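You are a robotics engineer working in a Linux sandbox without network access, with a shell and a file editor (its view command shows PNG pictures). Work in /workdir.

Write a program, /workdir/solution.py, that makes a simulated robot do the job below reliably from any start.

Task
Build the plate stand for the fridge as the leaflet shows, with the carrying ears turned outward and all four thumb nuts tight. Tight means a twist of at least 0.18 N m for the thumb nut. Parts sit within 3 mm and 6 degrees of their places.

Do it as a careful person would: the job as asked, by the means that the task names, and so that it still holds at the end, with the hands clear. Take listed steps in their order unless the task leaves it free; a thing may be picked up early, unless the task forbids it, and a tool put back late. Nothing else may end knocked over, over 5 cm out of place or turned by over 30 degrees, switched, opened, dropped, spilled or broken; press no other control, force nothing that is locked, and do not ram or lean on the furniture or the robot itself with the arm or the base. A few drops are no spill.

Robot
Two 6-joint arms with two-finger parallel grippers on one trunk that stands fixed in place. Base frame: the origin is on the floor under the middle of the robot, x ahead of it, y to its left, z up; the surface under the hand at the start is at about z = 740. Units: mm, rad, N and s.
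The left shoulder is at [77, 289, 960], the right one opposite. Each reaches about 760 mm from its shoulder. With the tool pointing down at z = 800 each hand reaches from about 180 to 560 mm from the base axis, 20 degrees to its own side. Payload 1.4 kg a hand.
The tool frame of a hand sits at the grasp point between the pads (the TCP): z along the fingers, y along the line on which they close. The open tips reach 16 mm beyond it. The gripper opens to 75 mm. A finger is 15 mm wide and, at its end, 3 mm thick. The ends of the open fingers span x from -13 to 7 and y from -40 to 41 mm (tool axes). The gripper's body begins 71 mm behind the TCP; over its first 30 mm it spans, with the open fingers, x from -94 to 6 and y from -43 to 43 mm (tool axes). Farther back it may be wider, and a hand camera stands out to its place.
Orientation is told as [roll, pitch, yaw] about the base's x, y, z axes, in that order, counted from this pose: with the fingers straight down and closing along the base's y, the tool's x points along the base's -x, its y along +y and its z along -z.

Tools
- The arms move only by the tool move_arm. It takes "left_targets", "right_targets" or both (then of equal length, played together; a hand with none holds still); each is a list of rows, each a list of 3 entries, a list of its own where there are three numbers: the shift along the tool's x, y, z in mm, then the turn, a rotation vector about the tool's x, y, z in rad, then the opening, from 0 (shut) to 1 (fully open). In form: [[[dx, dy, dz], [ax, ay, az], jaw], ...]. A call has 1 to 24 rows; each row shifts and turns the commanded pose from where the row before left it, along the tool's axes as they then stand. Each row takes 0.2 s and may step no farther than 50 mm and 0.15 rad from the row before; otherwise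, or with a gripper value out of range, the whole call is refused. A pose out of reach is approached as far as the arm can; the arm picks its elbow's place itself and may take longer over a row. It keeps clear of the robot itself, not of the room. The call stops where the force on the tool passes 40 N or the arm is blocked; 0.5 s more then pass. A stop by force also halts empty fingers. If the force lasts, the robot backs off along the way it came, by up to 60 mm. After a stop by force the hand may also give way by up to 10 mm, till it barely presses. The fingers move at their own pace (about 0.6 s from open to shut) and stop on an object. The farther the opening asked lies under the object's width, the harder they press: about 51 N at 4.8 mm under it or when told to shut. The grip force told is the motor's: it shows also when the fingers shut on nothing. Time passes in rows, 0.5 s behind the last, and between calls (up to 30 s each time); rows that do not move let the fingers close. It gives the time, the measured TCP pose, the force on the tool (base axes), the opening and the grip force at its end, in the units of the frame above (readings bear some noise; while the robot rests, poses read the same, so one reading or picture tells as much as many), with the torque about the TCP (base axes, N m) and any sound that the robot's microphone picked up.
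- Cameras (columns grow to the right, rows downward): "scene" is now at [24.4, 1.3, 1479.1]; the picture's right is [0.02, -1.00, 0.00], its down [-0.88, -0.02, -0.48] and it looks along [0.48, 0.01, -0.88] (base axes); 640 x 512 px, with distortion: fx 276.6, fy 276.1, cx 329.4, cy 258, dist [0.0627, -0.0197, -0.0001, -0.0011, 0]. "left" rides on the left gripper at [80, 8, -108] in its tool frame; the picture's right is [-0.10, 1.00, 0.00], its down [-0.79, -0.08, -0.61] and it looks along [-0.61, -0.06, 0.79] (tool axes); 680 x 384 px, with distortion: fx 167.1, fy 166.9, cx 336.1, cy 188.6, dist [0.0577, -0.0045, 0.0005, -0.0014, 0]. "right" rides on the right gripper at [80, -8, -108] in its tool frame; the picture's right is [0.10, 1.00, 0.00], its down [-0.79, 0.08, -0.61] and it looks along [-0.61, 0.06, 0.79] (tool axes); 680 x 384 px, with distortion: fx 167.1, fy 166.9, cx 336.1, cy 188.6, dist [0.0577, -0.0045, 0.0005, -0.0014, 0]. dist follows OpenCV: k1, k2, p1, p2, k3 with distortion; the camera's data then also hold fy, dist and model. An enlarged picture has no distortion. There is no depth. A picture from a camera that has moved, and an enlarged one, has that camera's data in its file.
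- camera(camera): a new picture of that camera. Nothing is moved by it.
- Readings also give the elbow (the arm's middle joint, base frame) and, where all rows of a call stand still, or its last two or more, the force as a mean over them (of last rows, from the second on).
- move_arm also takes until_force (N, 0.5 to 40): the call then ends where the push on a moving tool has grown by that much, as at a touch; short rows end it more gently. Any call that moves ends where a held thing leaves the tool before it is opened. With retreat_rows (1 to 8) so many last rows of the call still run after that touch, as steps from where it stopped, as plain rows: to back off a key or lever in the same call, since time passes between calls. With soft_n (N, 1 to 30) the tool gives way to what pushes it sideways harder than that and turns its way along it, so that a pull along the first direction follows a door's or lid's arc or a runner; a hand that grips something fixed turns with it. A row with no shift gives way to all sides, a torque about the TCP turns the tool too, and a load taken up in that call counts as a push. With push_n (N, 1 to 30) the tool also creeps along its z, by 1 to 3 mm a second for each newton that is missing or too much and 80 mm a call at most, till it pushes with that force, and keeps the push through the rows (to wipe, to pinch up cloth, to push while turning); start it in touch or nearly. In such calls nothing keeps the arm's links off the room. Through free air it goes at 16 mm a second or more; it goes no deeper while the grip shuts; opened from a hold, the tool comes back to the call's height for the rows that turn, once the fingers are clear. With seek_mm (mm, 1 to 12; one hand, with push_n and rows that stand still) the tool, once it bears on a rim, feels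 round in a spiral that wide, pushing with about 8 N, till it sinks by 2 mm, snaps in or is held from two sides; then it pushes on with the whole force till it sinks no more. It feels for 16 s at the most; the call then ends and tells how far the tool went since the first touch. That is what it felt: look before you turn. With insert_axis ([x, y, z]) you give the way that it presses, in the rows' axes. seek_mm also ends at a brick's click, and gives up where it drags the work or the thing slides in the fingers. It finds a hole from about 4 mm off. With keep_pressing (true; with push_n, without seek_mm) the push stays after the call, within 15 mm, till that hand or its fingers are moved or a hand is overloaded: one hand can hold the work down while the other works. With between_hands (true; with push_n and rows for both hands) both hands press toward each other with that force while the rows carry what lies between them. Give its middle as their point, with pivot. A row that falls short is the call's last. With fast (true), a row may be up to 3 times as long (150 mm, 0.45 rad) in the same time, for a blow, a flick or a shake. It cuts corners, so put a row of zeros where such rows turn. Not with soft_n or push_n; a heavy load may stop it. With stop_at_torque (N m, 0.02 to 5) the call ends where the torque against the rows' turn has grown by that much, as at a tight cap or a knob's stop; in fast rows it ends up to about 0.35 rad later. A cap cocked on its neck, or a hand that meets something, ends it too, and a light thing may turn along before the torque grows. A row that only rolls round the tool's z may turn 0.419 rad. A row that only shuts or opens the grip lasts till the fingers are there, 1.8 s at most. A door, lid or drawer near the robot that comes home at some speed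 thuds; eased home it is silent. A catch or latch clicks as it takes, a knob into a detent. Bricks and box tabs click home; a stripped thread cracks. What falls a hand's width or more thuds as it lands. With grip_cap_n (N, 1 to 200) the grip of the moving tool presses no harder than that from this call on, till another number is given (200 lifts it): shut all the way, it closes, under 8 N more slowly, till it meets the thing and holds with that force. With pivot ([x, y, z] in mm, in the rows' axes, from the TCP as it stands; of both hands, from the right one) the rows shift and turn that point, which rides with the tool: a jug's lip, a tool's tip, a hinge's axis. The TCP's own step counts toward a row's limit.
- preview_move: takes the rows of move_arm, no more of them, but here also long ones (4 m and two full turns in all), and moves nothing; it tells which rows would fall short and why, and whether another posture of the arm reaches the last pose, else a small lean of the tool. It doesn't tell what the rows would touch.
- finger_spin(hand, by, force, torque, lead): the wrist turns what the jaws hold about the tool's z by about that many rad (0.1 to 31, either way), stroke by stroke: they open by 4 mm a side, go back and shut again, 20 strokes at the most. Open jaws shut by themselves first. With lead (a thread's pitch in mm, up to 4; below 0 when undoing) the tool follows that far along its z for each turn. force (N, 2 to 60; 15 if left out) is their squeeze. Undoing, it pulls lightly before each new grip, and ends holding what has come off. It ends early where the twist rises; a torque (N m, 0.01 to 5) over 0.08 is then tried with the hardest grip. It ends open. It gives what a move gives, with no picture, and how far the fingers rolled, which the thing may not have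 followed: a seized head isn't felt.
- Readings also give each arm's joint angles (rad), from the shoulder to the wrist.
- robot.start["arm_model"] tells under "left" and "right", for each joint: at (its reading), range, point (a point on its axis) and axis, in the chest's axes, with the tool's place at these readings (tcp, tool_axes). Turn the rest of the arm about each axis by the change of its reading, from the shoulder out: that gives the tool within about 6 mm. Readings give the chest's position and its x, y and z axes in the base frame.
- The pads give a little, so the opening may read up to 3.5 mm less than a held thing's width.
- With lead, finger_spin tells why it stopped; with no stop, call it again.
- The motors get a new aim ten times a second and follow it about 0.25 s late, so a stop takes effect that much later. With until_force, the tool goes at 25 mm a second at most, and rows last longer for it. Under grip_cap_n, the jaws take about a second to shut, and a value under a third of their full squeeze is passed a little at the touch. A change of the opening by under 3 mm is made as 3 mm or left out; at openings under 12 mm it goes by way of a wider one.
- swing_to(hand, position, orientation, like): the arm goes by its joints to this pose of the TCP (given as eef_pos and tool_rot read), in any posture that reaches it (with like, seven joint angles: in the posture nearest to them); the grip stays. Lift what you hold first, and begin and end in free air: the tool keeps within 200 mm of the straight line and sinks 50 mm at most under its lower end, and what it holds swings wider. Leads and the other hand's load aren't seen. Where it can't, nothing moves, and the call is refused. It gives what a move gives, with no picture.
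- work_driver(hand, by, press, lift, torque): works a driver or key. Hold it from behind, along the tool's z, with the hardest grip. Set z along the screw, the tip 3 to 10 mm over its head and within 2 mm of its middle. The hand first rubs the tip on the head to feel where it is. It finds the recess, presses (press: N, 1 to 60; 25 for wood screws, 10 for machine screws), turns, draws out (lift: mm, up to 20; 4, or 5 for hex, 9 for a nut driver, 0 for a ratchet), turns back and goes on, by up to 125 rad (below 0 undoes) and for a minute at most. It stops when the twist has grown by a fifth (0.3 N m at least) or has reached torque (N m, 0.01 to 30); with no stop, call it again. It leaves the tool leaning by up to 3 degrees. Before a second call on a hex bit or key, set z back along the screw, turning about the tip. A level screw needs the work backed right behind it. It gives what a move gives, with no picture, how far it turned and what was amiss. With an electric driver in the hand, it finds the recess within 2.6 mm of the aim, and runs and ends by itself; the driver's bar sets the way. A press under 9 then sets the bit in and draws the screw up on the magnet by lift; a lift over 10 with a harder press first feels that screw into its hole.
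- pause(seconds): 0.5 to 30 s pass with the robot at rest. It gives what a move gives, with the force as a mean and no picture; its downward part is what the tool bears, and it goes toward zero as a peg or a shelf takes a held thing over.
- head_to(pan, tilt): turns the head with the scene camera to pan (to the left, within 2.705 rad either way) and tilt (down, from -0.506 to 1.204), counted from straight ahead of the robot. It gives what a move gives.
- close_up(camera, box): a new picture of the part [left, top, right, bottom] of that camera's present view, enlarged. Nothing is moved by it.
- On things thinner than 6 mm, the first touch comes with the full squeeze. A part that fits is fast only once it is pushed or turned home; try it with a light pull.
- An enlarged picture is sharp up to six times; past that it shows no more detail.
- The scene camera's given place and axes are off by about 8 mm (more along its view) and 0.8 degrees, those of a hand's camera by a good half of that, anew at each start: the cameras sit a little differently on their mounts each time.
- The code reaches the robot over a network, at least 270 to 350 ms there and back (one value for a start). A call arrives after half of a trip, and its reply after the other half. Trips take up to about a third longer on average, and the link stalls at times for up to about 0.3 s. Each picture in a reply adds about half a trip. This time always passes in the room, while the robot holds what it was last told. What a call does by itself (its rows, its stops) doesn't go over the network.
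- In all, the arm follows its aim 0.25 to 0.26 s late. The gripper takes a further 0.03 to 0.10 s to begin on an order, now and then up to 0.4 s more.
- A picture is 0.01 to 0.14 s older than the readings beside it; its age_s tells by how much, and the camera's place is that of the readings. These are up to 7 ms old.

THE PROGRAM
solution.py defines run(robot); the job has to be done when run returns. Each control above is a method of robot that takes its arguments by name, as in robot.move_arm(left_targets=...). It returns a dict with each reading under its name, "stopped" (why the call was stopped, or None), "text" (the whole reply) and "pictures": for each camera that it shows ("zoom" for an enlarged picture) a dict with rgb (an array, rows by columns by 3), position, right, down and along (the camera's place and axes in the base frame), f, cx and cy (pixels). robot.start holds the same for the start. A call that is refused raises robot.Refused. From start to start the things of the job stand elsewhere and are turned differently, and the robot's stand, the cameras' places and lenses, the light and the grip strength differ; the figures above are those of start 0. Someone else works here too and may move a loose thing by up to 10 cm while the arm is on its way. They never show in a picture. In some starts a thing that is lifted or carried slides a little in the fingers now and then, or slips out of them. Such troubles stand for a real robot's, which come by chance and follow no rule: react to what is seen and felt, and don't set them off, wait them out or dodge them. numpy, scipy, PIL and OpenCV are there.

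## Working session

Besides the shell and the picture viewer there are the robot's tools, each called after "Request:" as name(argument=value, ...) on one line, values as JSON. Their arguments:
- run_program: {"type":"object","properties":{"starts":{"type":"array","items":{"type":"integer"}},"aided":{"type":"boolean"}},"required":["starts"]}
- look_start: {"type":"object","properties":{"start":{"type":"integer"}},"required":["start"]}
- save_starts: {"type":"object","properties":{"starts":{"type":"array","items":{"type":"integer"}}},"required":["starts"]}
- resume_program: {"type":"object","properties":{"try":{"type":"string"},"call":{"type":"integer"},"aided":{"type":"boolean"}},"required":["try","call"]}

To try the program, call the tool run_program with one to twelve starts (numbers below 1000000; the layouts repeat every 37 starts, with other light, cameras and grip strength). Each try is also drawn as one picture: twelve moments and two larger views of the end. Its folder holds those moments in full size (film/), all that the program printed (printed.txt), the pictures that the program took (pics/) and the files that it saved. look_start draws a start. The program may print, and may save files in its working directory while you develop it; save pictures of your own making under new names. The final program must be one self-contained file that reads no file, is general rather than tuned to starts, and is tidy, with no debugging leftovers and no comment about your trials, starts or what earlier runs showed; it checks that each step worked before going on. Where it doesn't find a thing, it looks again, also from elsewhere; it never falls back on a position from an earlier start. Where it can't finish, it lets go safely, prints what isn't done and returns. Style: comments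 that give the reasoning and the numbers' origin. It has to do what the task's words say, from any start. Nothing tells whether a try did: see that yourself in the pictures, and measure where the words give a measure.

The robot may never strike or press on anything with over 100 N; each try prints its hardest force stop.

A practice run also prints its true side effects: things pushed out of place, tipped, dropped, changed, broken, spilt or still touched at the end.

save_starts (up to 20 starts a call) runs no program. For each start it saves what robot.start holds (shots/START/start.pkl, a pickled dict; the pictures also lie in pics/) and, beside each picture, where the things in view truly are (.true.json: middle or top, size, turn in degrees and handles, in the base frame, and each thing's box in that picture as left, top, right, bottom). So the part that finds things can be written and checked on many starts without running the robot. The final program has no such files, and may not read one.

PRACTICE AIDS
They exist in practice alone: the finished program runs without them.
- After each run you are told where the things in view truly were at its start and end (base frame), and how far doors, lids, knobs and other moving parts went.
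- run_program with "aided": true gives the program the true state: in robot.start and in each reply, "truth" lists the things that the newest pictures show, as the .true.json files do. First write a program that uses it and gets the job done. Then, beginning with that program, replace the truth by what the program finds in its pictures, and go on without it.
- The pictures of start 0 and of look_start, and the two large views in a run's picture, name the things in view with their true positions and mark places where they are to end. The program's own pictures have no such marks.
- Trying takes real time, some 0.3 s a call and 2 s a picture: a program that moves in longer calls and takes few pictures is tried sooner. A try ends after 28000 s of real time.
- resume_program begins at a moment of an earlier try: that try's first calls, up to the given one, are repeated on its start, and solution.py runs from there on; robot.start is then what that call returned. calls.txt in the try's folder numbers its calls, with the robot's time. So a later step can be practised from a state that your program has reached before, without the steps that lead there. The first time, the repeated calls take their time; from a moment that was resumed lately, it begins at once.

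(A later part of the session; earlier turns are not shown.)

View /workdir/tmp/m.png

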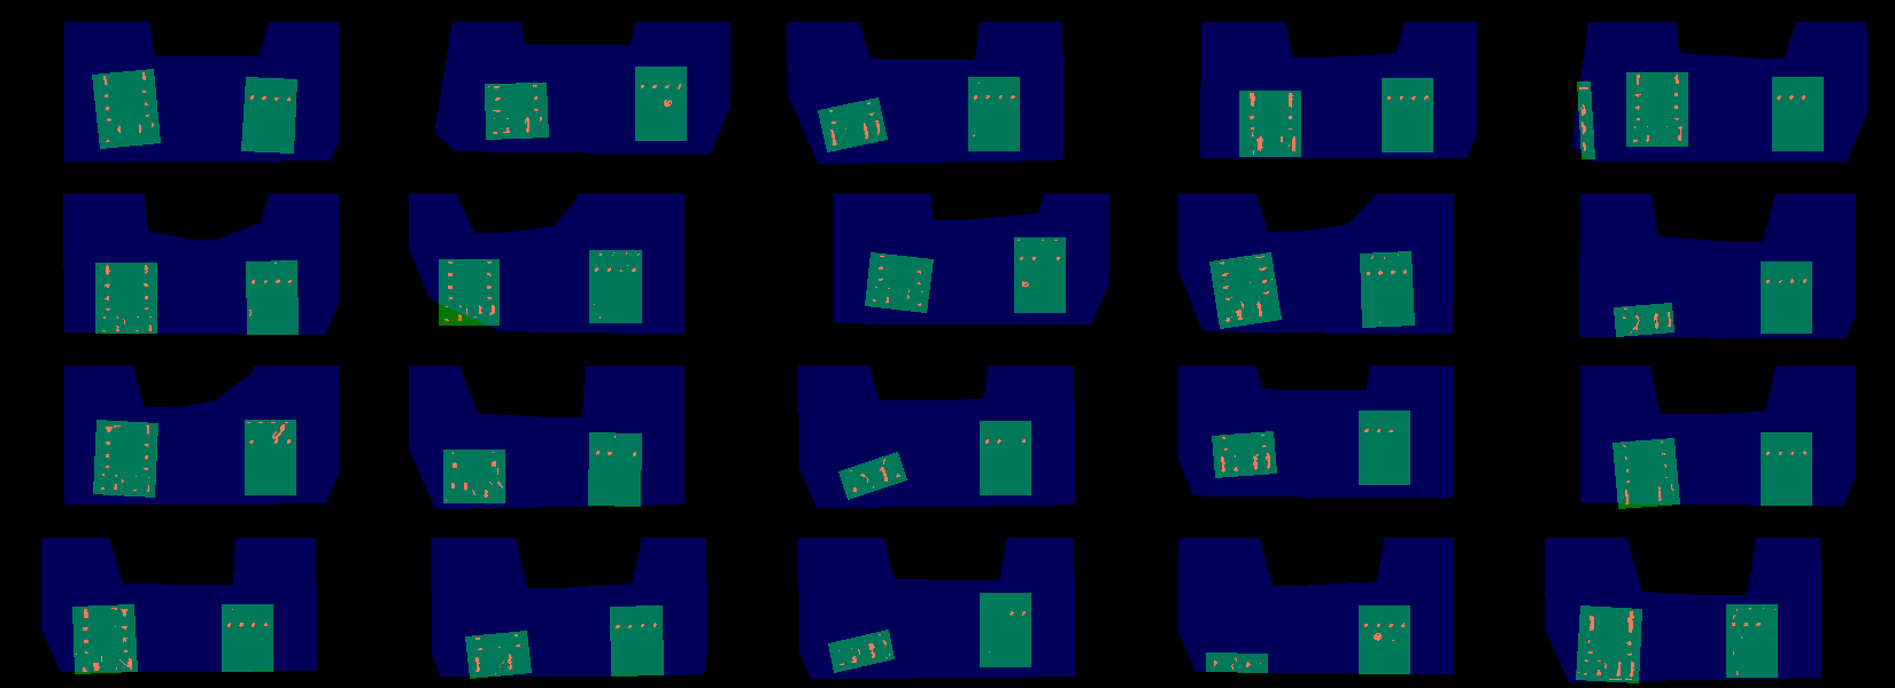

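```bash
cd /workdir; ls; ls p; cat build.sh; wc -l p/*.py; cat p/10_geometry.py p/20_shapes.py
```

```text
build.sh
bundle.py
data.py
dev.py
kin.py
mont.py
p
pics
runs
shots
solution.py
src
start0
sv.sh
t_bar.py
t_base.py
t_base2.py
t_base3.py
t_cal.py
t_cal2.py
t_col.py
t_col2.py
t_dims.py
t_err.py
t_fing.py
t_fing2.py
t_fr.py
t_grip.py
t_load.py
t_maps.py
t_nutcol.py
t_stand.py
t_survey.py
tab.py
tmp
10_geometry.py
20_shapes.py
30_vision.py
40_survey.py
50_calibration.py
60_arms.py
70_planning.py
#!/bin/sh
cd /workdir; cat p/[1-9]*.py "$@" > ${OUT:-solution.py}
  136 p/10_geometry.py
  223 p/20_shapes.py
  256 p/30_vision.py
  191 p/40_survey.py
  107 p/50_calibration.py
  221 p/60_arms.py
  239 p/70_planning.py
 1373 total
"""Builds the plate stand: ring, short sleeves, bars, long sleeves, bars, ears, thumb nuts.

Parts are found by fitting their outlines in the pictures. A small planner picks arm and grip
for each of them, with a stop to change the grip where no single one will do. Just over its
place, the part and the stand are measured in the same hand picture, so that the arm's own
errors drop out. Units are mm, rad and N; a pose is a 4 x 4 matrix.
"""
import itertools
import re

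import cv2
import numpy as np
from scipy.sparse.csgraph import dijkstra
from scipy.spatial import ConvexHull, cKDTree
from scipy.spatial.transform import Rotation

# ---------------------------------------------------------------------------------- geometry

TABLE = 740.0
SIDES = {"left": 1.0, "right": -1.0}
UP = np.array([0.0, 0.0, 1.0])
DOWN = np.diag([-1.0, 1.0, -1.0, 1.0])  # the tool with its fingers straight down
norm = np.linalg.norm


def unit(v):
    return np.asarray(v, float) / norm(v, axis=-1, keepdims=True)


def shift(x=0.0, y=0.0, z=0.0):
    T = np.eye(4)
    T[:3, 3] = x, y, z
    return T


def turn(axis, angle):
    """Turn about coordinate axis 0, 1 or 2; an array of angles gives an array of poses."""
    angle = np.asarray(angle, float)
    T = np.tile(np.eye(4), angle.shape + (1, 1))
    i, j = (axis + 1) % 3, (axis + 2) % 3
    T[..., i, i] = T[..., j, j] = np.cos(angle)
    T[..., j, i] = np.sin(angle)
    T[..., i, j] = -np.sin(angle)
    return T


def inv(T):
    out = T.copy()
    out[..., :3, :3] = np.swapaxes(T[..., :3, :3], -1, -2)
    out[..., :3, 3] = -(out[..., :3, :3] @ T[..., :3, 3:])[..., 0]
    return out


def put(T, points):
    """Points (n, 3) moved by one pose or by each of an array of poses."""
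    moved = np.asarray(points, float) @ np.swapaxes(T[..., :3, :3], -1, -2)
    return moved + (T[..., None, :3, 3] if moved.ndim > 1 else T[:3, 3])


def twist(x):
    """Pose from a shift x[:3] and a rotation vector x[3:]."""
    T = shift(*x[:3])
    T[:3, :3] = cv2.Rodrigues(np.array(x[3:], float))[0]
    return T


def untwist(T):
    return np.r_[T[:3, 3], Rotation.from_matrix(T[:3, :3]).as_rotvec()]


def angle_between(A, B):
    return norm(untwist(inv(A) @ B)[3:])


def tilt_of(T):
    return np.arccos(np.clip(T[2, 2], -1, 1))


def yaw_of(T):
    return np.arctan2(T[1, 0], T[0, 0])


def around(count):
    return np.arange(count) * 2 * np.pi / count


# -------------------------------------------------------------------------------- kinematics
# Link lengths and joint ranges are those of robot.start["arm_model"], in closed form.

LOW = np.array([-2.583, -1.536, 0.035, -1.536, 0.035, -2.059])
HIGH = np.array([3.019, 2.059, 3.054, 1.536, 3.107, 2.059])
UPPER_ARM, FOREARM, WRIST_LINK = 264.0, np.hypot(245, 60), 74.05
STRAIGHT = np.arctan2(60, 245)  # the elbow's reading when the arm is stretched
TCP = np.array([44.0, 0.0, 166.3])  # from the wrist point, in tool axes
FLANGE = turn(1, np.pi / 2) @ shift(*TCP)


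def links(sign, q):
    """Frames of the elbow, the wrist's pitch joint, the wrist point and the tool."""
    q = np.moveaxis(q, -1, 0)
    shoulder = shift(60, 300 * sign, 960) @ turn(2, -sign * q[0]) @ shift(20) @ turn(1, q[1])
    elbow = shoulder @ shift(z=UPPER_ARM) @ turn(1, q[2] - np.pi / 2)
    pitch = elbow @ shift(245, 0, 60) @ turn(1, q[3])
    wrist = pitch @ shift(WRIST_LINK)
    tool = wrist @ turn(2, sign * (q[4] - np.pi / 2)) @ turn(0, -sign * q[5]) @ FLANGE
    return elbow, pitch, wrist, tool


def forward(sign, q):
    return links(sign, q)[3]


def inverse(sign, T):
    """Joint angles (elbow up) for one tool pose or an array of them; NaN where out of reach."""
    w = T[..., :3, 3] - T[..., :3, :3] @ TCP - [60, 300 * sign, 960]
    azimuth = np.arctan2(w[..., 1], w[..., 0])
    L = turn(2, -azimuth) @ T
    lean = np.arcsin(np.clip(L[..., 1, 2], -1, 1))
    pitch = np.arctan2(-L[..., 2, 2], L[..., 0, 2])
    M = turn(2, -lean) @ turn(1, -pitch) @ L
    x = np.hypot(w[..., 0], w[..., 1]) - 20 - WRIST_LINK * np.cos(pitch)
    h = w[..., 2] + WRIST_LINK * np.sin(pitch)
    c = (x * x + h * h - UPPER_ARM ** 2 - FOREARM ** 2) / (2 * UPPER_ARM * FOREARM)
    bend = np.arccos(np.where(abs(c) < 1, c, np.nan))
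    lift = np.arctan2(x, h) - np.arctan2(FOREARM * np.sin(bend), UPPER_ARM + FOREARM * np.cos(bend))
    elbow = bend + STRAIGHT
    return np.stack([-sign * azimuth, lift, elbow, pitch - lift - elbow + np.pi / 2,
                     np.pi / 2 + sign * lean, -sign * np.arctan2(M[..., 2, 1], M[..., 1, 1])], -1)


def slack(q):
    """How far a posture keeps from the joints' ends and from a stretched elbow (rad)."""
    ends = np.minimum(q - LOW, HIGH - q).min(-1)
    return np.nan_to_num(np.minimum(ends, (q[..., 2] - STRAIGHT - 0.25) / 2), nan=-1)


# ------------------------------------------------------------------------------------ shapes
# A body is a list of boxes and tubes. Each tells its edges as seen from an eye (points,
# tangents), what it hides, spots where its colour shows, and a core of balls for collisions.

def circle(centre, radius, step):
    a = around(max(10, int(2 * np.pi * radius / step)))
    out = np.column_stack([np.cos(a), np.sin(a), 0 * a])
    return np.add(centre, radius * out), np.cross(UP, out), out


def spread(lo, hi, step):
    """The middles of pieces about one step long from lo to hi."""
    n = max(1, int((hi - lo) / step))
    return lo + (np.arange(n) + 0.5) * (hi - lo) / n


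class Hull:
    """The convex solid round some corners."""

    def __init__(self, corners):
        self.corners = np.array(corners, float)
        self.planes = np.unique(ConvexHull(self.corners).equations.round(6), axis=0)

    def hides(self, eye, points, grow):
        rate = (points - eye) @ self.planes[:, :3].T
        t = (grow - self.planes @ np.r_[eye, 1]) / np.where(abs(rate) < 1e-9, 1e-9, rate)
        return np.where(rate <= -1e-9, t, 0).max(1).clip(0) < np.where(rate > -1e-9, t, 1).min(1).clip(None, 1)


class Box(Hull):
    def __init__(self, lo, hi, colour="", holes=()):
        super().__init__(list(itertools.product(*zip(lo, hi))))
        self.lo, self.hi, self.colour, self.holes = np.array(lo, float), np.array(hi, float), colour, holes
        self.ball = r = (self.hi - self.lo).min() / 2
        rows = [np.linspace(a + r, b - r, 1 + int(np.ceil((b - a - 2 * r) / max(2 * r, 9)))) for a, b in zip(lo, hi)]
        self.core = np.array(list(itertools.product(*rows)))
        self.spots = np.array(list(itertools.product(*[spread(a, b, 13) for a, b in zip(lo, hi)])))

    def edges(self, eye, step):
        for a in range(3):
            b, c = (a + 1) % 3, (a + 2) % 3
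            along = spread(self.lo[a], self.hi[a], step)
            for (vb, sb), (vc, sc) in itertools.product(*[((self.lo[k], -1), (self.hi[k], 1)) for k in (b, c)]):
                if (eye[b] - vb) * sb > 0 or (eye[c] - vc) * sc > 0:
                    points = np.empty((len(along), 3))
                    points[:, a], points[:, b], points[:, c] = along, vb, vc
                    yield points, np.tile(np.eye(3)[a], (len(along), 1))
        for x, y, r in self.holes:
            yield circle((x, y, self.hi[2] if eye[2] > self.hi[2] else self.lo[2]), r, step / 2)[:2]


class Tube:
    """Upright round thing. `rims` names the ends (-1 foot, 1 top) that show as an edge."""

    def __init__(self, z0, z1, radius, bore=0.0, colour="", at=(0, 0), rims=(-1, 1)):
        self.at, self.z0, self.z1, self.radius, self.bore = np.array(at, float), z0, z1, radius, bore
        self.colour, self.rims = colour, rims
        self.corners = np.vstack([circle((*at, z), radius, radius / 3)[0] for z in (z0, z1)])
        if radius < 10:
            self.ball = radius
            ends = min(radius / 2, (z1 - z0) / 2)
            heights = np.linspace(z0 + ends, z1 - ends, 1 + int((z1 - z0) / max(radius, 7)))
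            self.core = np.array([(*at, z) for z in heights])
        else:
            self.ball = min(radius - bore, z1 - z0) / 2
            heights = np.unique([z0 + self.ball, z1 - self.ball])
            self.core = np.vstack([circle((*at, z), radius - self.ball, 9)[0] for z in heights])
        self.spots = self.core

    def edges(self, eye, step):
        away = eye[:2] - self.at
        if norm(away) > self.radius:
            z = spread(self.z0, self.z1, step)
            for a in np.arctan2(away[1], away[0]) + np.arccos(self.radius / norm(away)) * np.array([1, -1]):
                side = self.at + self.radius * np.array([np.cos(a), np.sin(a)])
                yield np.column_stack([np.tile(side, (len(z), 1)), z]), np.tile(UP, (len(z), 1))
        for end in self.rims:
            z = self.z1 if end > 0 else self.z0
            points, tangents, out = circle((*self.at, z), self.radius, min(step, self.radius / 3))
            facing = (eye[2] - z) * end > 0
            seen = facing | (((eye - points) * out).sum(1) > 0)
            yield points[seen], tangents[seen]
            if self.bore and facing:
                yield circle((*self.at, z), self.bore, min(step, self.bore / 3))[:2]

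    def hides(self, eye, points, grow):
        ray, e = points - eye, eye[:2] - self.at
        a, b = (ray[:, :2] ** 2).sum(1) + 1e-12, ray[:, :2] @ e

        def inside(r):
            w = np.sqrt(np.maximum(b * b - a * (e @ e - r * r), 0))
            return (-b - w) / a, (-b + w) / a

        dz = np.where(abs(ray[:, 2]) < 1e-9, 1e-9, ray[:, 2])
        ta, tb = (self.z0 - grow - eye[2]) / dz, (self.z1 + grow - eye[2]) / dz
        t0, t1 = inside(self.radius + grow)
        t0, t1 = np.maximum(t0, np.minimum(ta, tb)).clip(0), np.minimum(t1, np.maximum(ta, tb)).clip(None, 1)
        if self.radius < 50 or not self.bore:
            return t0 < t1
        u0, u1 = inside(self.bore - grow)
        return (t0 < t1) & ~((u0 <= t0) & (u1 >= t1))


def balls(body, X):
    """The core of a body at pose X as rows of x, y, z, radius."""
    return np.vstack([np.column_stack([put(X, s.core), np.full(len(s.core), s.ball)]) for s in body])


# The hand in tool axes. Tip and body sizes are given with the robot; the fingers' flare and
# the camera on its stalk were measured in pictures of the hand. A finger's y counts from its
# inner face.
TIP = 16.0
FINGER = [Hull([(x, y, z) for z, back, thick in rows for x in (back, 7) for y in (0, thick)])
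          for rows in (((TIP, -7, 3), (-10, -22, 9)), ((-10, -22, 9), (-35, -52, 20)),
                       ((-35, -52, 20), (-52, -94, 29), (-62, -94, 29)))]
PALM = [Box((-94, -43, -105), (6, 43, -62)), Box((-75, -31, -150), (-13, 31, -105)),
        Box((-13, -16, -126), (76, 16, -112)), Box((71, -22, -135), (104, 22, -102))]
PLATE = Box((-300, -420, 860), (157, 420, 893))  # the robot's mounting plate, in the base frame
MIRROR = np.diag([1.0, -1.0, 1.0, 1.0])


def hand_at(T, opening):
    """The hand as a list of (body, pose)."""
    return [(PALM[:2], T), (FINGER, T @ shift(y=opening / 2)), (FINGER, T @ MIRROR @ shift(y=opening / 2))]


# ------------------------------------------------------------------------------------- parts
# All sizes were measured in enlarged pictures. A part's origin is the middle of its underside
# as it sits in the stand; the stand's is on the table under the middle of the board.

class Grip:
    """A way to hold a part: the tool's pose in the part's frame, and the width that is held.

    The pads' middle, 7 mm short of the tips, comes to `point`. `pitch` tips the tool about the
    closing line (above 0: the camera goes down), `lean` about the part's x.
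    """

    def __init__(self, point, width, pitch=0, lean=0, flip=False, cost=0.0, final=True):
        self.pose = (shift(*point) @ turn(2, np.pi * flip) @ turn(0, np.radians(lean))
                     @ turn(1, -np.radians(pitch)) @ DOWN @ shift(z=7 - TIP))
        self.width, self.final = width, final
        self.cost = cost + (pitch / 45) ** 2 + abs(lean) / 5


class Kind:
    """A kind of part. `same` lists turns that change nothing, `rests` how it may lie."""

    def __init__(self, name, body, same, rests, grips, holes=((0, 0),)):
        self.name, self.body, self.same, self.rests, self.grips = name, body, np.array(same), rests, grips
        self.holes = np.array([(x, y, 0.0) for x, y in holes])
        self.corners = np.vstack([s.corners for s in body])
        self.middle = (self.corners.min(0) + self.corners.max(0)) / 2
        self.size = norm(self.corners - self.middle, axis=1).max()
        self.round = len(self.same) > 2

    def centre(self, X):
        return put(X, self.middle)

    def bottom(self, X):
        return put(X, self.corners)[:, 2].min()

    def resting(self, R, xy, floor):
        """The pose with turn R that has its middle over xy and its lowest point on the floor."""
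        return shift(*(xy[:2] - self.centre(R)[:2]), floor - self.bottom(R)) @ R


def tipped(axis, degrees, count):
    return list(turn(2, around(count)) @ turn(axis, np.radians(degrees)))


def sleeve(name, length, colour):
    over = shift(z=length) @ turn(1, np.pi)
    grips = [Grip((0, 0, z), 18, pitch, cost=cost) for z, cost in ((length - 15, 0), (length / 2, 0.5))
             for pitch in (-25, -12, 0, 15, 28, 40, 50, 60, 75, 90)]
    return Kind(name, [Tube(0, length, 9, 4.7, colour)], [*turn(2, around(24)), *(turn(2, around(24)) @ over)],
                [np.eye(4)] + tipped(1, 90, 24)[:12], grips)


ROD_X, ROD_Y, ROD_TOP, BOARD_TOP, BOSS_TOP = 120.0, 45.0, 192.0, 16.0, 21.2
RODS = [(x * ROD_X, y * ROD_Y) for x in (1, -1) for y in (1, -1)]
HOLE = 4.8  # radius of the holes in bars and ears

STAND = Kind("base", [Box((-134.7, -74.5, 5), (134.7, 74.5, BOARD_TOP), "pine"),
                      Tube(BOARD_TOP, BOSS_TOP, 50.6, 0, "grey")]
             + [Tube(*size, at=rod, rims=rims) for rod in RODS
                for size, rims in (((BOARD_TOP, ROD_TOP - 1, 3.9), ()), ((ROD_TOP - 1, ROD_TOP, 3.3), (1,)))],
             turn(2, around(2)), tipped(0, 0, 72)[:36], [])
RING = Kind("ring", [Tube(0, 14, 60, 52, "green")], [*turn(2, around(24)), *(turn(2, around(24)) @ shift(z=14) @ turn(1, np.pi))],
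            [np.eye(4)], [Grip((0, 56, 14), 8, pitch, flip=flip) for flip in (0, 1) for pitch in (0, 15)])
SHORT = sleeve("short sleeve", 58, "white")
LONG = sleeve("long sleeve", 78, "black")
BAR = Kind("bar", [Box((-135, -12, 0), (135, 12, 10), "wood", [(x, 0, HOLE) for x in (ROD_X, -ROD_X)]),
                   Box((-55, -7, 10), (55, 7, 11), "green")],
           turn(2, around(2)), tipped(0, 0, 60)[:30] + tipped(0, 180, 60)[:30] + tipped(0, 90, 60),
           [Grip((x, 0, 8.5), 24, pitch, lean, cost=abs(x) / 50, final=abs(x) < 50 and not lean)
            for x in (0, 20, -20, 55, -55, 95, -95) for pitch in (-25, -12, 0, 12, 25, 42)
            for lean in ((0, 7, -7, 14, -14) if abs(x) != 20 else (0,))],
           [(ROD_X, 0), (-ROD_X, 0)])
EAR = Kind("ear", [Box((-57, -12, 0), (57, 12, 4), "green", [(x, 0, HOLE) for x in (ROD_Y, -ROD_Y)]),
                   Box((-24, 12, 0), (24, 28.3, 4), "green"), Box((-24, 28.3, 0), (24, 32, 15.5), "green")],
           [np.eye(4)], tipped(0, 0, 36) + tipped(0, 164, 36),
           [Grip((x, y, 6), width, pitch, flip=flip, cost=cost) for flip in (0, 1) for pitch in (-20, 0, 15, 28, 40)
            for x, y, width, cost in ((0, 10, 44, 0), (12, 10, 44, 0.5), (-12, 10, 44, 0.5))],
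           [(ROD_Y, 0), (-ROD_Y, 0)])
NUT = Kind("thumb nut", [Tube(6, 15, 13.1, 4.35, "steel"), Tube(0, 6, 7.5, 4.35, "steel", rims=(-1,))],
           turn(2, around(24)),
           [np.eye(4), turn(1, np.pi)] + [R for tilt, n in ((22, 8), (45, 12), (68, 16), (90, 16)) for R in tipped(1, tilt, n)],
           [Grip((0, 0, 10.5), 26.5, pitch, final=pitch == 0) for pitch in (-45, -30, -15, 0, 15, 30, 45, 58)])
KIT = {RING: 1, SHORT: 4, BAR: 4, LONG: 4, EAR: 2, NUT: 4}

# The leaflet's steps 2 to 8: the kind of part, and its places in the stand's frame. Each layer
# lies on the one before. An ear's lip is on its +y side, which has to point away from the middle.
LOWER_BARS = BOARD_TOP + 58
UPPER_BARS = LOWER_BARS + 10 + 78
STEPS = [(RING, [shift(z=BOARD_TOP)]),
         (SHORT, [shift(*rod, BOARD_TOP) for rod in RODS]),
         (BAR, [shift(0, y, LOWER_BARS) for y in (ROD_Y, -ROD_Y)]),
         (LONG, [shift(*rod, LOWER_BARS + 10) for rod in RODS]),
         (BAR, [shift(0, y, UPPER_BARS) for y in (ROD_Y, -ROD_Y)]),
         (EAR, [shift(end * ROD_X, 0, UPPER_BARS + 10) @ turn(2, -end * np.pi / 2) for end in (1, -1)]),
         (NUT, [shift(*rod, UPPER_BARS + 14) for rod in RODS])]
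```

```bash
cd /workdir; cat p/30_vision.py
```

```text
# ------------------------------------------------------------------------------------ vision

def log_colours(rgb):
    """Per pixel: log red/green, log green/blue, log brightness. Light only shifts these."""
    L = np.log(cv2.GaussianBlur(rgb.astype(np.float32), (0, 0), 1.0) + 4)
    return np.dstack([L[..., 0] - L[..., 1], L[..., 1] - L[..., 2], L.mean(2)])


def table_colour(rgb):
    """The colour of the table, the largest orange thing in view; it serves as white balance."""
    F = log_colours(rgb)
    return np.median(F[(F[..., 0] > 0.12) & (F[..., 1] > 0.18)], axis=0)


def ramp(value, zero, one):
    return np.clip((value - zero) / (one - zero), 0, 1).astype(np.float32)


def frame_of(picture):
    u, _, v = np.linalg.svd(np.column_stack([picture[k] for k in ("right", "down", "along")]))
    T = shift(*picture["position"])
    T[:3, :3] = u @ v
    return T


def mosaic(tiles):
    """One picture from enlarged ones of the same camera, all of the same scale, left to right."""
    corners = np.round([(tiles[0]["cx"] - t["cx"], tiles[0]["cy"] - t["cy"]) for t in tiles])
    whole = dict(tiles[0], rgb=np.zeros((len(tiles[0]["rgb"]), int(corners[-1, 0]) + tiles[-1]["rgb"].shape[1], 3), np.uint8))
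    for tile, (x, _) in zip(tiles, corners):
        k = whole["f"] / tile["f"]
        M = np.array([[k, 0, whole["cx"] - k * tile["cx"]], [0, k, whole["cy"] - k * tile["cy"]]])
        moved = cv2.warpAffine(tile["rgb"], M, whole["rgb"].shape[1::-1], flags=cv2.INTER_CUBIC, borderMode=cv2.BORDER_REPLICATE)
        whole["rgb"][:, int(x) + 8 * (x > 0):] = moved[:, int(x) + 8 * (x > 0):]
    return whole


class Fit:
    """A fitted pose X, the share of its outline that lies on edges, and what the picture says
    about it: `info` is the inverse covariance of a small twist of `frame`."""

    def __init__(self, X, good=0.0, count=0, info=None, frame=None):
        self.X, self.good, self.count, self.info, self.frame = X, good, count, info, frame
        self.colour = 0.0


class View:
    """An undistorted picture with the camera's pose, and all that is measured in it."""

    # Brightness and two colour differences: pine on the table differs in colour only.
    MIX = np.array([[0.33, 0.34, 0.33], [1.6, -1.6, 0], [0.6, 0.6, -1.2]], np.float32)

    def __init__(self, picture, camera, white, screens=()):
        self.rgb, self.camera, self.screens = picture["rgb"], camera, list(screens)
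        self.f, self.c = picture["f"], np.array([picture["cx"], picture["cy"]])
        self.size = np.array(self.rgb.shape[1::-1])
        # The root evens out edge strength between light and dark things.
        soft = cv2.GaussianBlur(self.rgb.astype(np.float32), (0, 0), 0.8)
        self.image = 20 * np.sqrt(soft + 8) @ self.MIX.T
        self.slopes = [cv2.Sobel(self.image, -1, d, 1 - d, scale=1 / 8) for d in (1, 0)]
        self.noise = max(1.0, np.median(norm(np.dstack(self.slopes)[::4, ::4], axis=2)))
        self.free = np.ones(self.rgb.shape[:2], np.float32)
        for body, X in self.screens:
            self.free[self.silhouette(body, X, 2)] = 0
        self.colours = self.classify(white)
        self.strength = None

    def classify(self, white):
        """How much each pixel looks like each material (0 to 1). The limits lie half way
        between the materials' measured colours, counted from that of the table."""
        red, yellow, light = np.moveaxis(log_colours(self.rgb) - white, 2, 0)
        wood = ramp(red, -0.14, -0.08) * ramp(yellow, -0.18, -0.10) * ramp(red, 0.2, 0.12)
        if wood.mean() > 0.05:
            light = light - np.clip(np.median(light[wood > 0.5]), -0.3, 0.3)
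        green = ramp(red, -0.40, -0.52)
        grey = ramp(yellow, -0.12, -0.20) * (1 - green)
        maps = dict(wood=wood, green=green, grey=grey, pine=wood * ramp(yellow, 0.03, 0.10),
                    steel=grey * ramp(cv2.GaussianBlur(red + yellow, (0, 0), 1.5), -0.625, -0.585),
                    white=grey * ramp(light, -0.12, 0.15), black=ramp(light, -0.7, -1.0) * (1 - green))
        return {name: m * self.free for name, m in maps.items()}

    def pixels(self, points):
        local = put(inv(self.camera), points)
        return self.c + self.f * local[..., :2] / np.maximum(local[..., 2:], 1.0)

    def ground(self, pixels, height):
        """Where the rays through the pixels meet the level plane at that height."""
        rays = np.insert((np.asarray(pixels) - self.c) / self.f, 2, 1, axis=-1) @ self.camera[:3, :3].T
        return self.camera[:3, 3] + rays * (height - self.camera[2, 3]) / np.minimum(rays[..., 2:], -1e-3)

    def scale(self, point):
        """Pixels per mm at a point."""
        return self.f / max(put(inv(self.camera), point)[2], 20.0)

    def inside(self, pixels, rim=4):
        return ((pixels >= rim) & (pixels < self.size - 1 - rim)).all(-1)

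    def read(self, image, pixels):
        u = np.clip(np.round(pixels), 0, self.size - 1).astype(int)
        return image[u[..., 1], u[..., 0]]

    def silhouette(self, body, X, grow=0):
        mask = np.zeros(self.rgb.shape[:2], np.uint8)
        for solid in body:
            u = np.clip(self.pixels(put(X, solid.corners)), -5000, 5000)
            if body is RING.body:
                for rim in np.split(u, 2):
                    cv2.polylines(mask, [np.int32(rim)], True, 1, 1 + int(16 * self.scale(X[:3, 3])))
            else:
                cv2.fillConvexPoly(mask, cv2.convexHull(np.int32(np.round(u))), 1)
        return cv2.dilate(mask, np.ones((2 * grow + 1,) * 2)) > 0

    def hidden(self, points, things, grow):
        out = np.zeros(len(points), bool)
        for body, X in things:
            back = inv(X)
            eye, local = put(back, self.camera[:3, 3]), put(back, points)
            for solid in body:
                out |= solid.hides(eye, local, grow)
        return out

    def overlapping(self, things, point, radius):
        """The things that come within `radius` mm of the line of sight to a point."""
        eye = self.camera[:3, 3]
        return [(body, X) for body, X in things
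                if any((norm(np.cross(put(X, s.corners.mean(0)) - eye, unit(point - eye)))
                        < radius + norm(np.ptp(s.corners, axis=0)) / 2) for s in body)]

    def outline(self, things, others=(), gap=5):
        """Visible edge points of things [(body, pose)], `gap` pixels apart: where they are, their
        pixels, and the edge's normals in the picture."""
        points, tangents = [], []
        for body, X in things:
            eye = put(inv(X), self.camera[:3, 3])
            step = gap / self.scale(put(X, body[0].corners.mean(0)))
            P, T = map(np.vstack, zip(*[e for solid in body for e in solid.edges(eye, step)]))
            points.append(put(X, P))
            tangents.append(T @ X[:3, :3].T)
        P, T = np.vstack(points), np.vstack(tangents)
        keep = self.inside(self.pixels(P))
        P, T = P[keep], T[keep]
        keep = ~self.hidden(P, things, -0.15) & ~self.hidden(P, [*self.screens, *others], 0.8)
        P, T = P[keep], T[keep]
        u = self.pixels(P)
        t = self.pixels(P + 0.01 * T) - u
        return P, u, t[:, ::-1] * [1, -1] / (norm(t, axis=1, keepdims=True) + 1e-12)

    def seek(self, u, n, width):
        """The offset along each normal to the likeliest edge, and a weight for it."""
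        steps = np.arange(-width - 2, width + 3)
        profile = 0
        for aside in (-2, 0, 2):
            grid = np.float32(u[:, None] + steps[:, None] * n[:, None] + aside * (n[:, ::-1] * [1, -1])[:, None])
            profile = profile + cv2.remap(self.image, grid, None, cv2.INTER_LINEAR, borderMode=cv2.BORDER_REPLICATE)
        slope = norm(profile[:, 2:] - profile[:, :-2], axis=2) / 6
        mid, steps = slope[:, 1:-1], steps[2:-2]
        peak = (mid >= slope[:, :-2]) & (mid > slope[:, 2:])
        j = (np.sqrt(mid) * peak * np.exp(-0.5 * (steps / (0.8 * width)) ** 2)).argmax(1)
        i = np.arange(len(u))
        a, b, c = slope[i, j], slope[i, j + 1], slope[i, j + 2]
        offset = steps[j] + peak[i, j] * 0.5 * (a - c) / np.minimum(a - 2 * b + c, -1e-6)
        return offset, peak[i, j] * ramp(b / self.noise, 0.7, 3)

    def fit(self, parts, X, sigma, prior=None, axes=np.eye(4), others=(), widths=(6, 4, 3, 2, 2)):
        """Moves X till the outline of the rigid group `parts` [(body, pose in X)] lies on edges.

        `sigma` is how far it is expected from `prior`: three shifts and three turns along `axes`.
        """
        prior = X if prior is None else prior
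        frame = axes.copy()
        frame[:3, 3] = put(prior @ parts[0][1], parts[0][0][0].corners.mean(0))
        stiff = np.diag(1 / np.square(sigma))
        for width in widths:
            P, u, n = self.outline([(body, X @ Y) for body, Y in parts], others)
            if len(P) < 12:
                return Fit(X)
            offset, weight = self.seek(u, n, width)
            Q = put(inv(self.camera), P)
            pull = self.f / Q[:, 2:] * np.column_stack([n, -(n * Q[:, :2] / Q[:, 2:]).sum(1)])
            pull = pull @ self.camera[:3, :3].T @ frame[:3, :3]
            J = np.hstack([pull, np.cross(put(inv(frame), P), pull)])
            gone, x = untwist(inv(frame) @ X @ inv(prior) @ frame), np.zeros(6)
            for noise in np.array([0.6, 0.45, 0.3]) * width:
                w = weight / (1 + ((offset - J @ x) / noise) ** 2) ** 2 / max(noise, 1) ** 2
                info = J.T @ (J * w[:, None])
                x = np.linalg.solve(info + stiff, J.T @ (w * offset) - stiff @ gone)
            X = frame @ twist(x) @ inv(frame) @ X
        near = max(0.8, 0.3 * self.scale(frame[:3, 3]))  # bevels move an edge by some 0.3 mm
        good = np.mean((abs(offset - J @ x) < near) * ramp(weight, 0.15, 0.55))
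        return Fit(X, good, len(P), info, frame)

    def paint(self, things, others=()):
        """Pixels that the things' spots fall on, by colour."""
        solids = [([solid], X) for body, X in things for solid in body]
        out = {}
        for i, ((solid,), X) in enumerate(solids):
            if solid.colour:
                P = put(X, solid.spots[::1 + len(solid.spots) // 40])
                rest = [s for j, s in enumerate(solids) if j != i and s[0][0].colour != solid.colour]
                u = self.pixels(P[~self.hidden(P, [*rest, *self.screens, *others], 1.5)])
                out.setdefault(solid.colour, []).extend(u[self.inside(u)])
        return {colour: np.array(u) for colour, u in out.items() if u}

    def coloured(self, things, others=()):
        """The share of the things' area that has the right colour, by the worst of their colours."""
        shares = [self.read(self.colours[c], u).mean() for c, u in self.paint(things, others).items() if len(u) > 2]
        return min(shares, default=0.0)

    def slide(self, things, reach, seed=None):
        """The shift in pixels, up to `reach`, at which outline and colours match best, and how well.

        With a seed, only shifts count at which the things cover that pixel.
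        """
        if self.strength is None:
            gx, gy = (cv2.GaussianBlur(g, (0, 0), 0.8) for g in self.slopes)
            M = np.array([norm(gx * np.cos(a) + gy * np.sin(a), axis=2) for a in around(16)[:8]])
            M = np.sqrt(np.minimum(M / 10, 1)) * self.free
            self.strength = [cv2.GaussianBlur(np.float32(m), (0, 0), 1.0) for m in (M - 0.7 * M.mean(0)).clip(0) * 2]

        def mean_crop(images, pixels):
            total = np.zeros((2 * reach + 1,) * 2, np.float32)
            for image, (x, y) in zip(images, (np.round(pixels).astype(int) - reach).tolist()):
                crop = image[max(y, 0):y + 2 * reach + 1, max(x, 0):x + 2 * reach + 1]
                total[max(-y, 0):max(-y, 0) + crop.shape[0], max(-x, 0):max(-x, 0) + crop.shape[1]] += crop
            return total / len(pixels)

        _, u, n = self.outline(things, gap=7)
        if len(u) < 12:
            return 0.0, np.zeros(2)
        bins = np.round(np.arctan2(n[:, 1], n[:, 0]) * 8 / np.pi).astype(int) % 8
        score = mean_crop([self.strength[k] for k in bins], u)
        if seed is not None:
            score += cv2.fillConvexPoly(np.zeros_like(score), cv2.convexHull(np.int32(np.round(seed - u)) + reach), 1) - 1
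        paint = self.paint(things)
        for colour, u in paint.items():
            score += 0.5 / len(paint) * mean_crop(itertools.repeat(self.colours[colour]), u)
        y, x = np.unravel_index(score.argmax(), score.shape)
        return score[y, x], np.array([x, y]) - reach

    def match(self, kind, guesses, reach, sigma, others=(), extra=(), seed=None):
        """The best fit of a resting part, from guesses that may be `reach` mm off sideways."""
        parts = [(kind.body, np.eye(4)), *extra]
        others = self.overlapping(others, kind.centre(guesses[0]), kind.size + reach)
        tried = []
        for X in guesses:
            centre = kind.centre(X)
            score, step = self.slide([(body, X @ Y) for body, Y in parts], int(min(reach * self.scale(centre), 150)), seed)
            tried.append((score, shift(*(self.ground(self.pixels(centre) + step, centre[2]) - centre)) @ X))
        # The larger the thing, the farther its ends lie off when its middle is right.
        widths = [w for w in (12, 10, 8, 6) if w < 0.13 * kind.size * self.scale(centre)] + [4, 3, 2, 2]
        fits = [self.fit(parts, X, sigma, others=others, widths=widths) for _, X in sorted(tried, key=lambda t: -t[0])[:4]]
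        for fit in fits:
            fit.colour = self.coloured([(body, fit.X @ Y) for body, Y in parts], others)
        return max(fits, key=lambda fit: fit.good + 0.5 * fit.colour)
```

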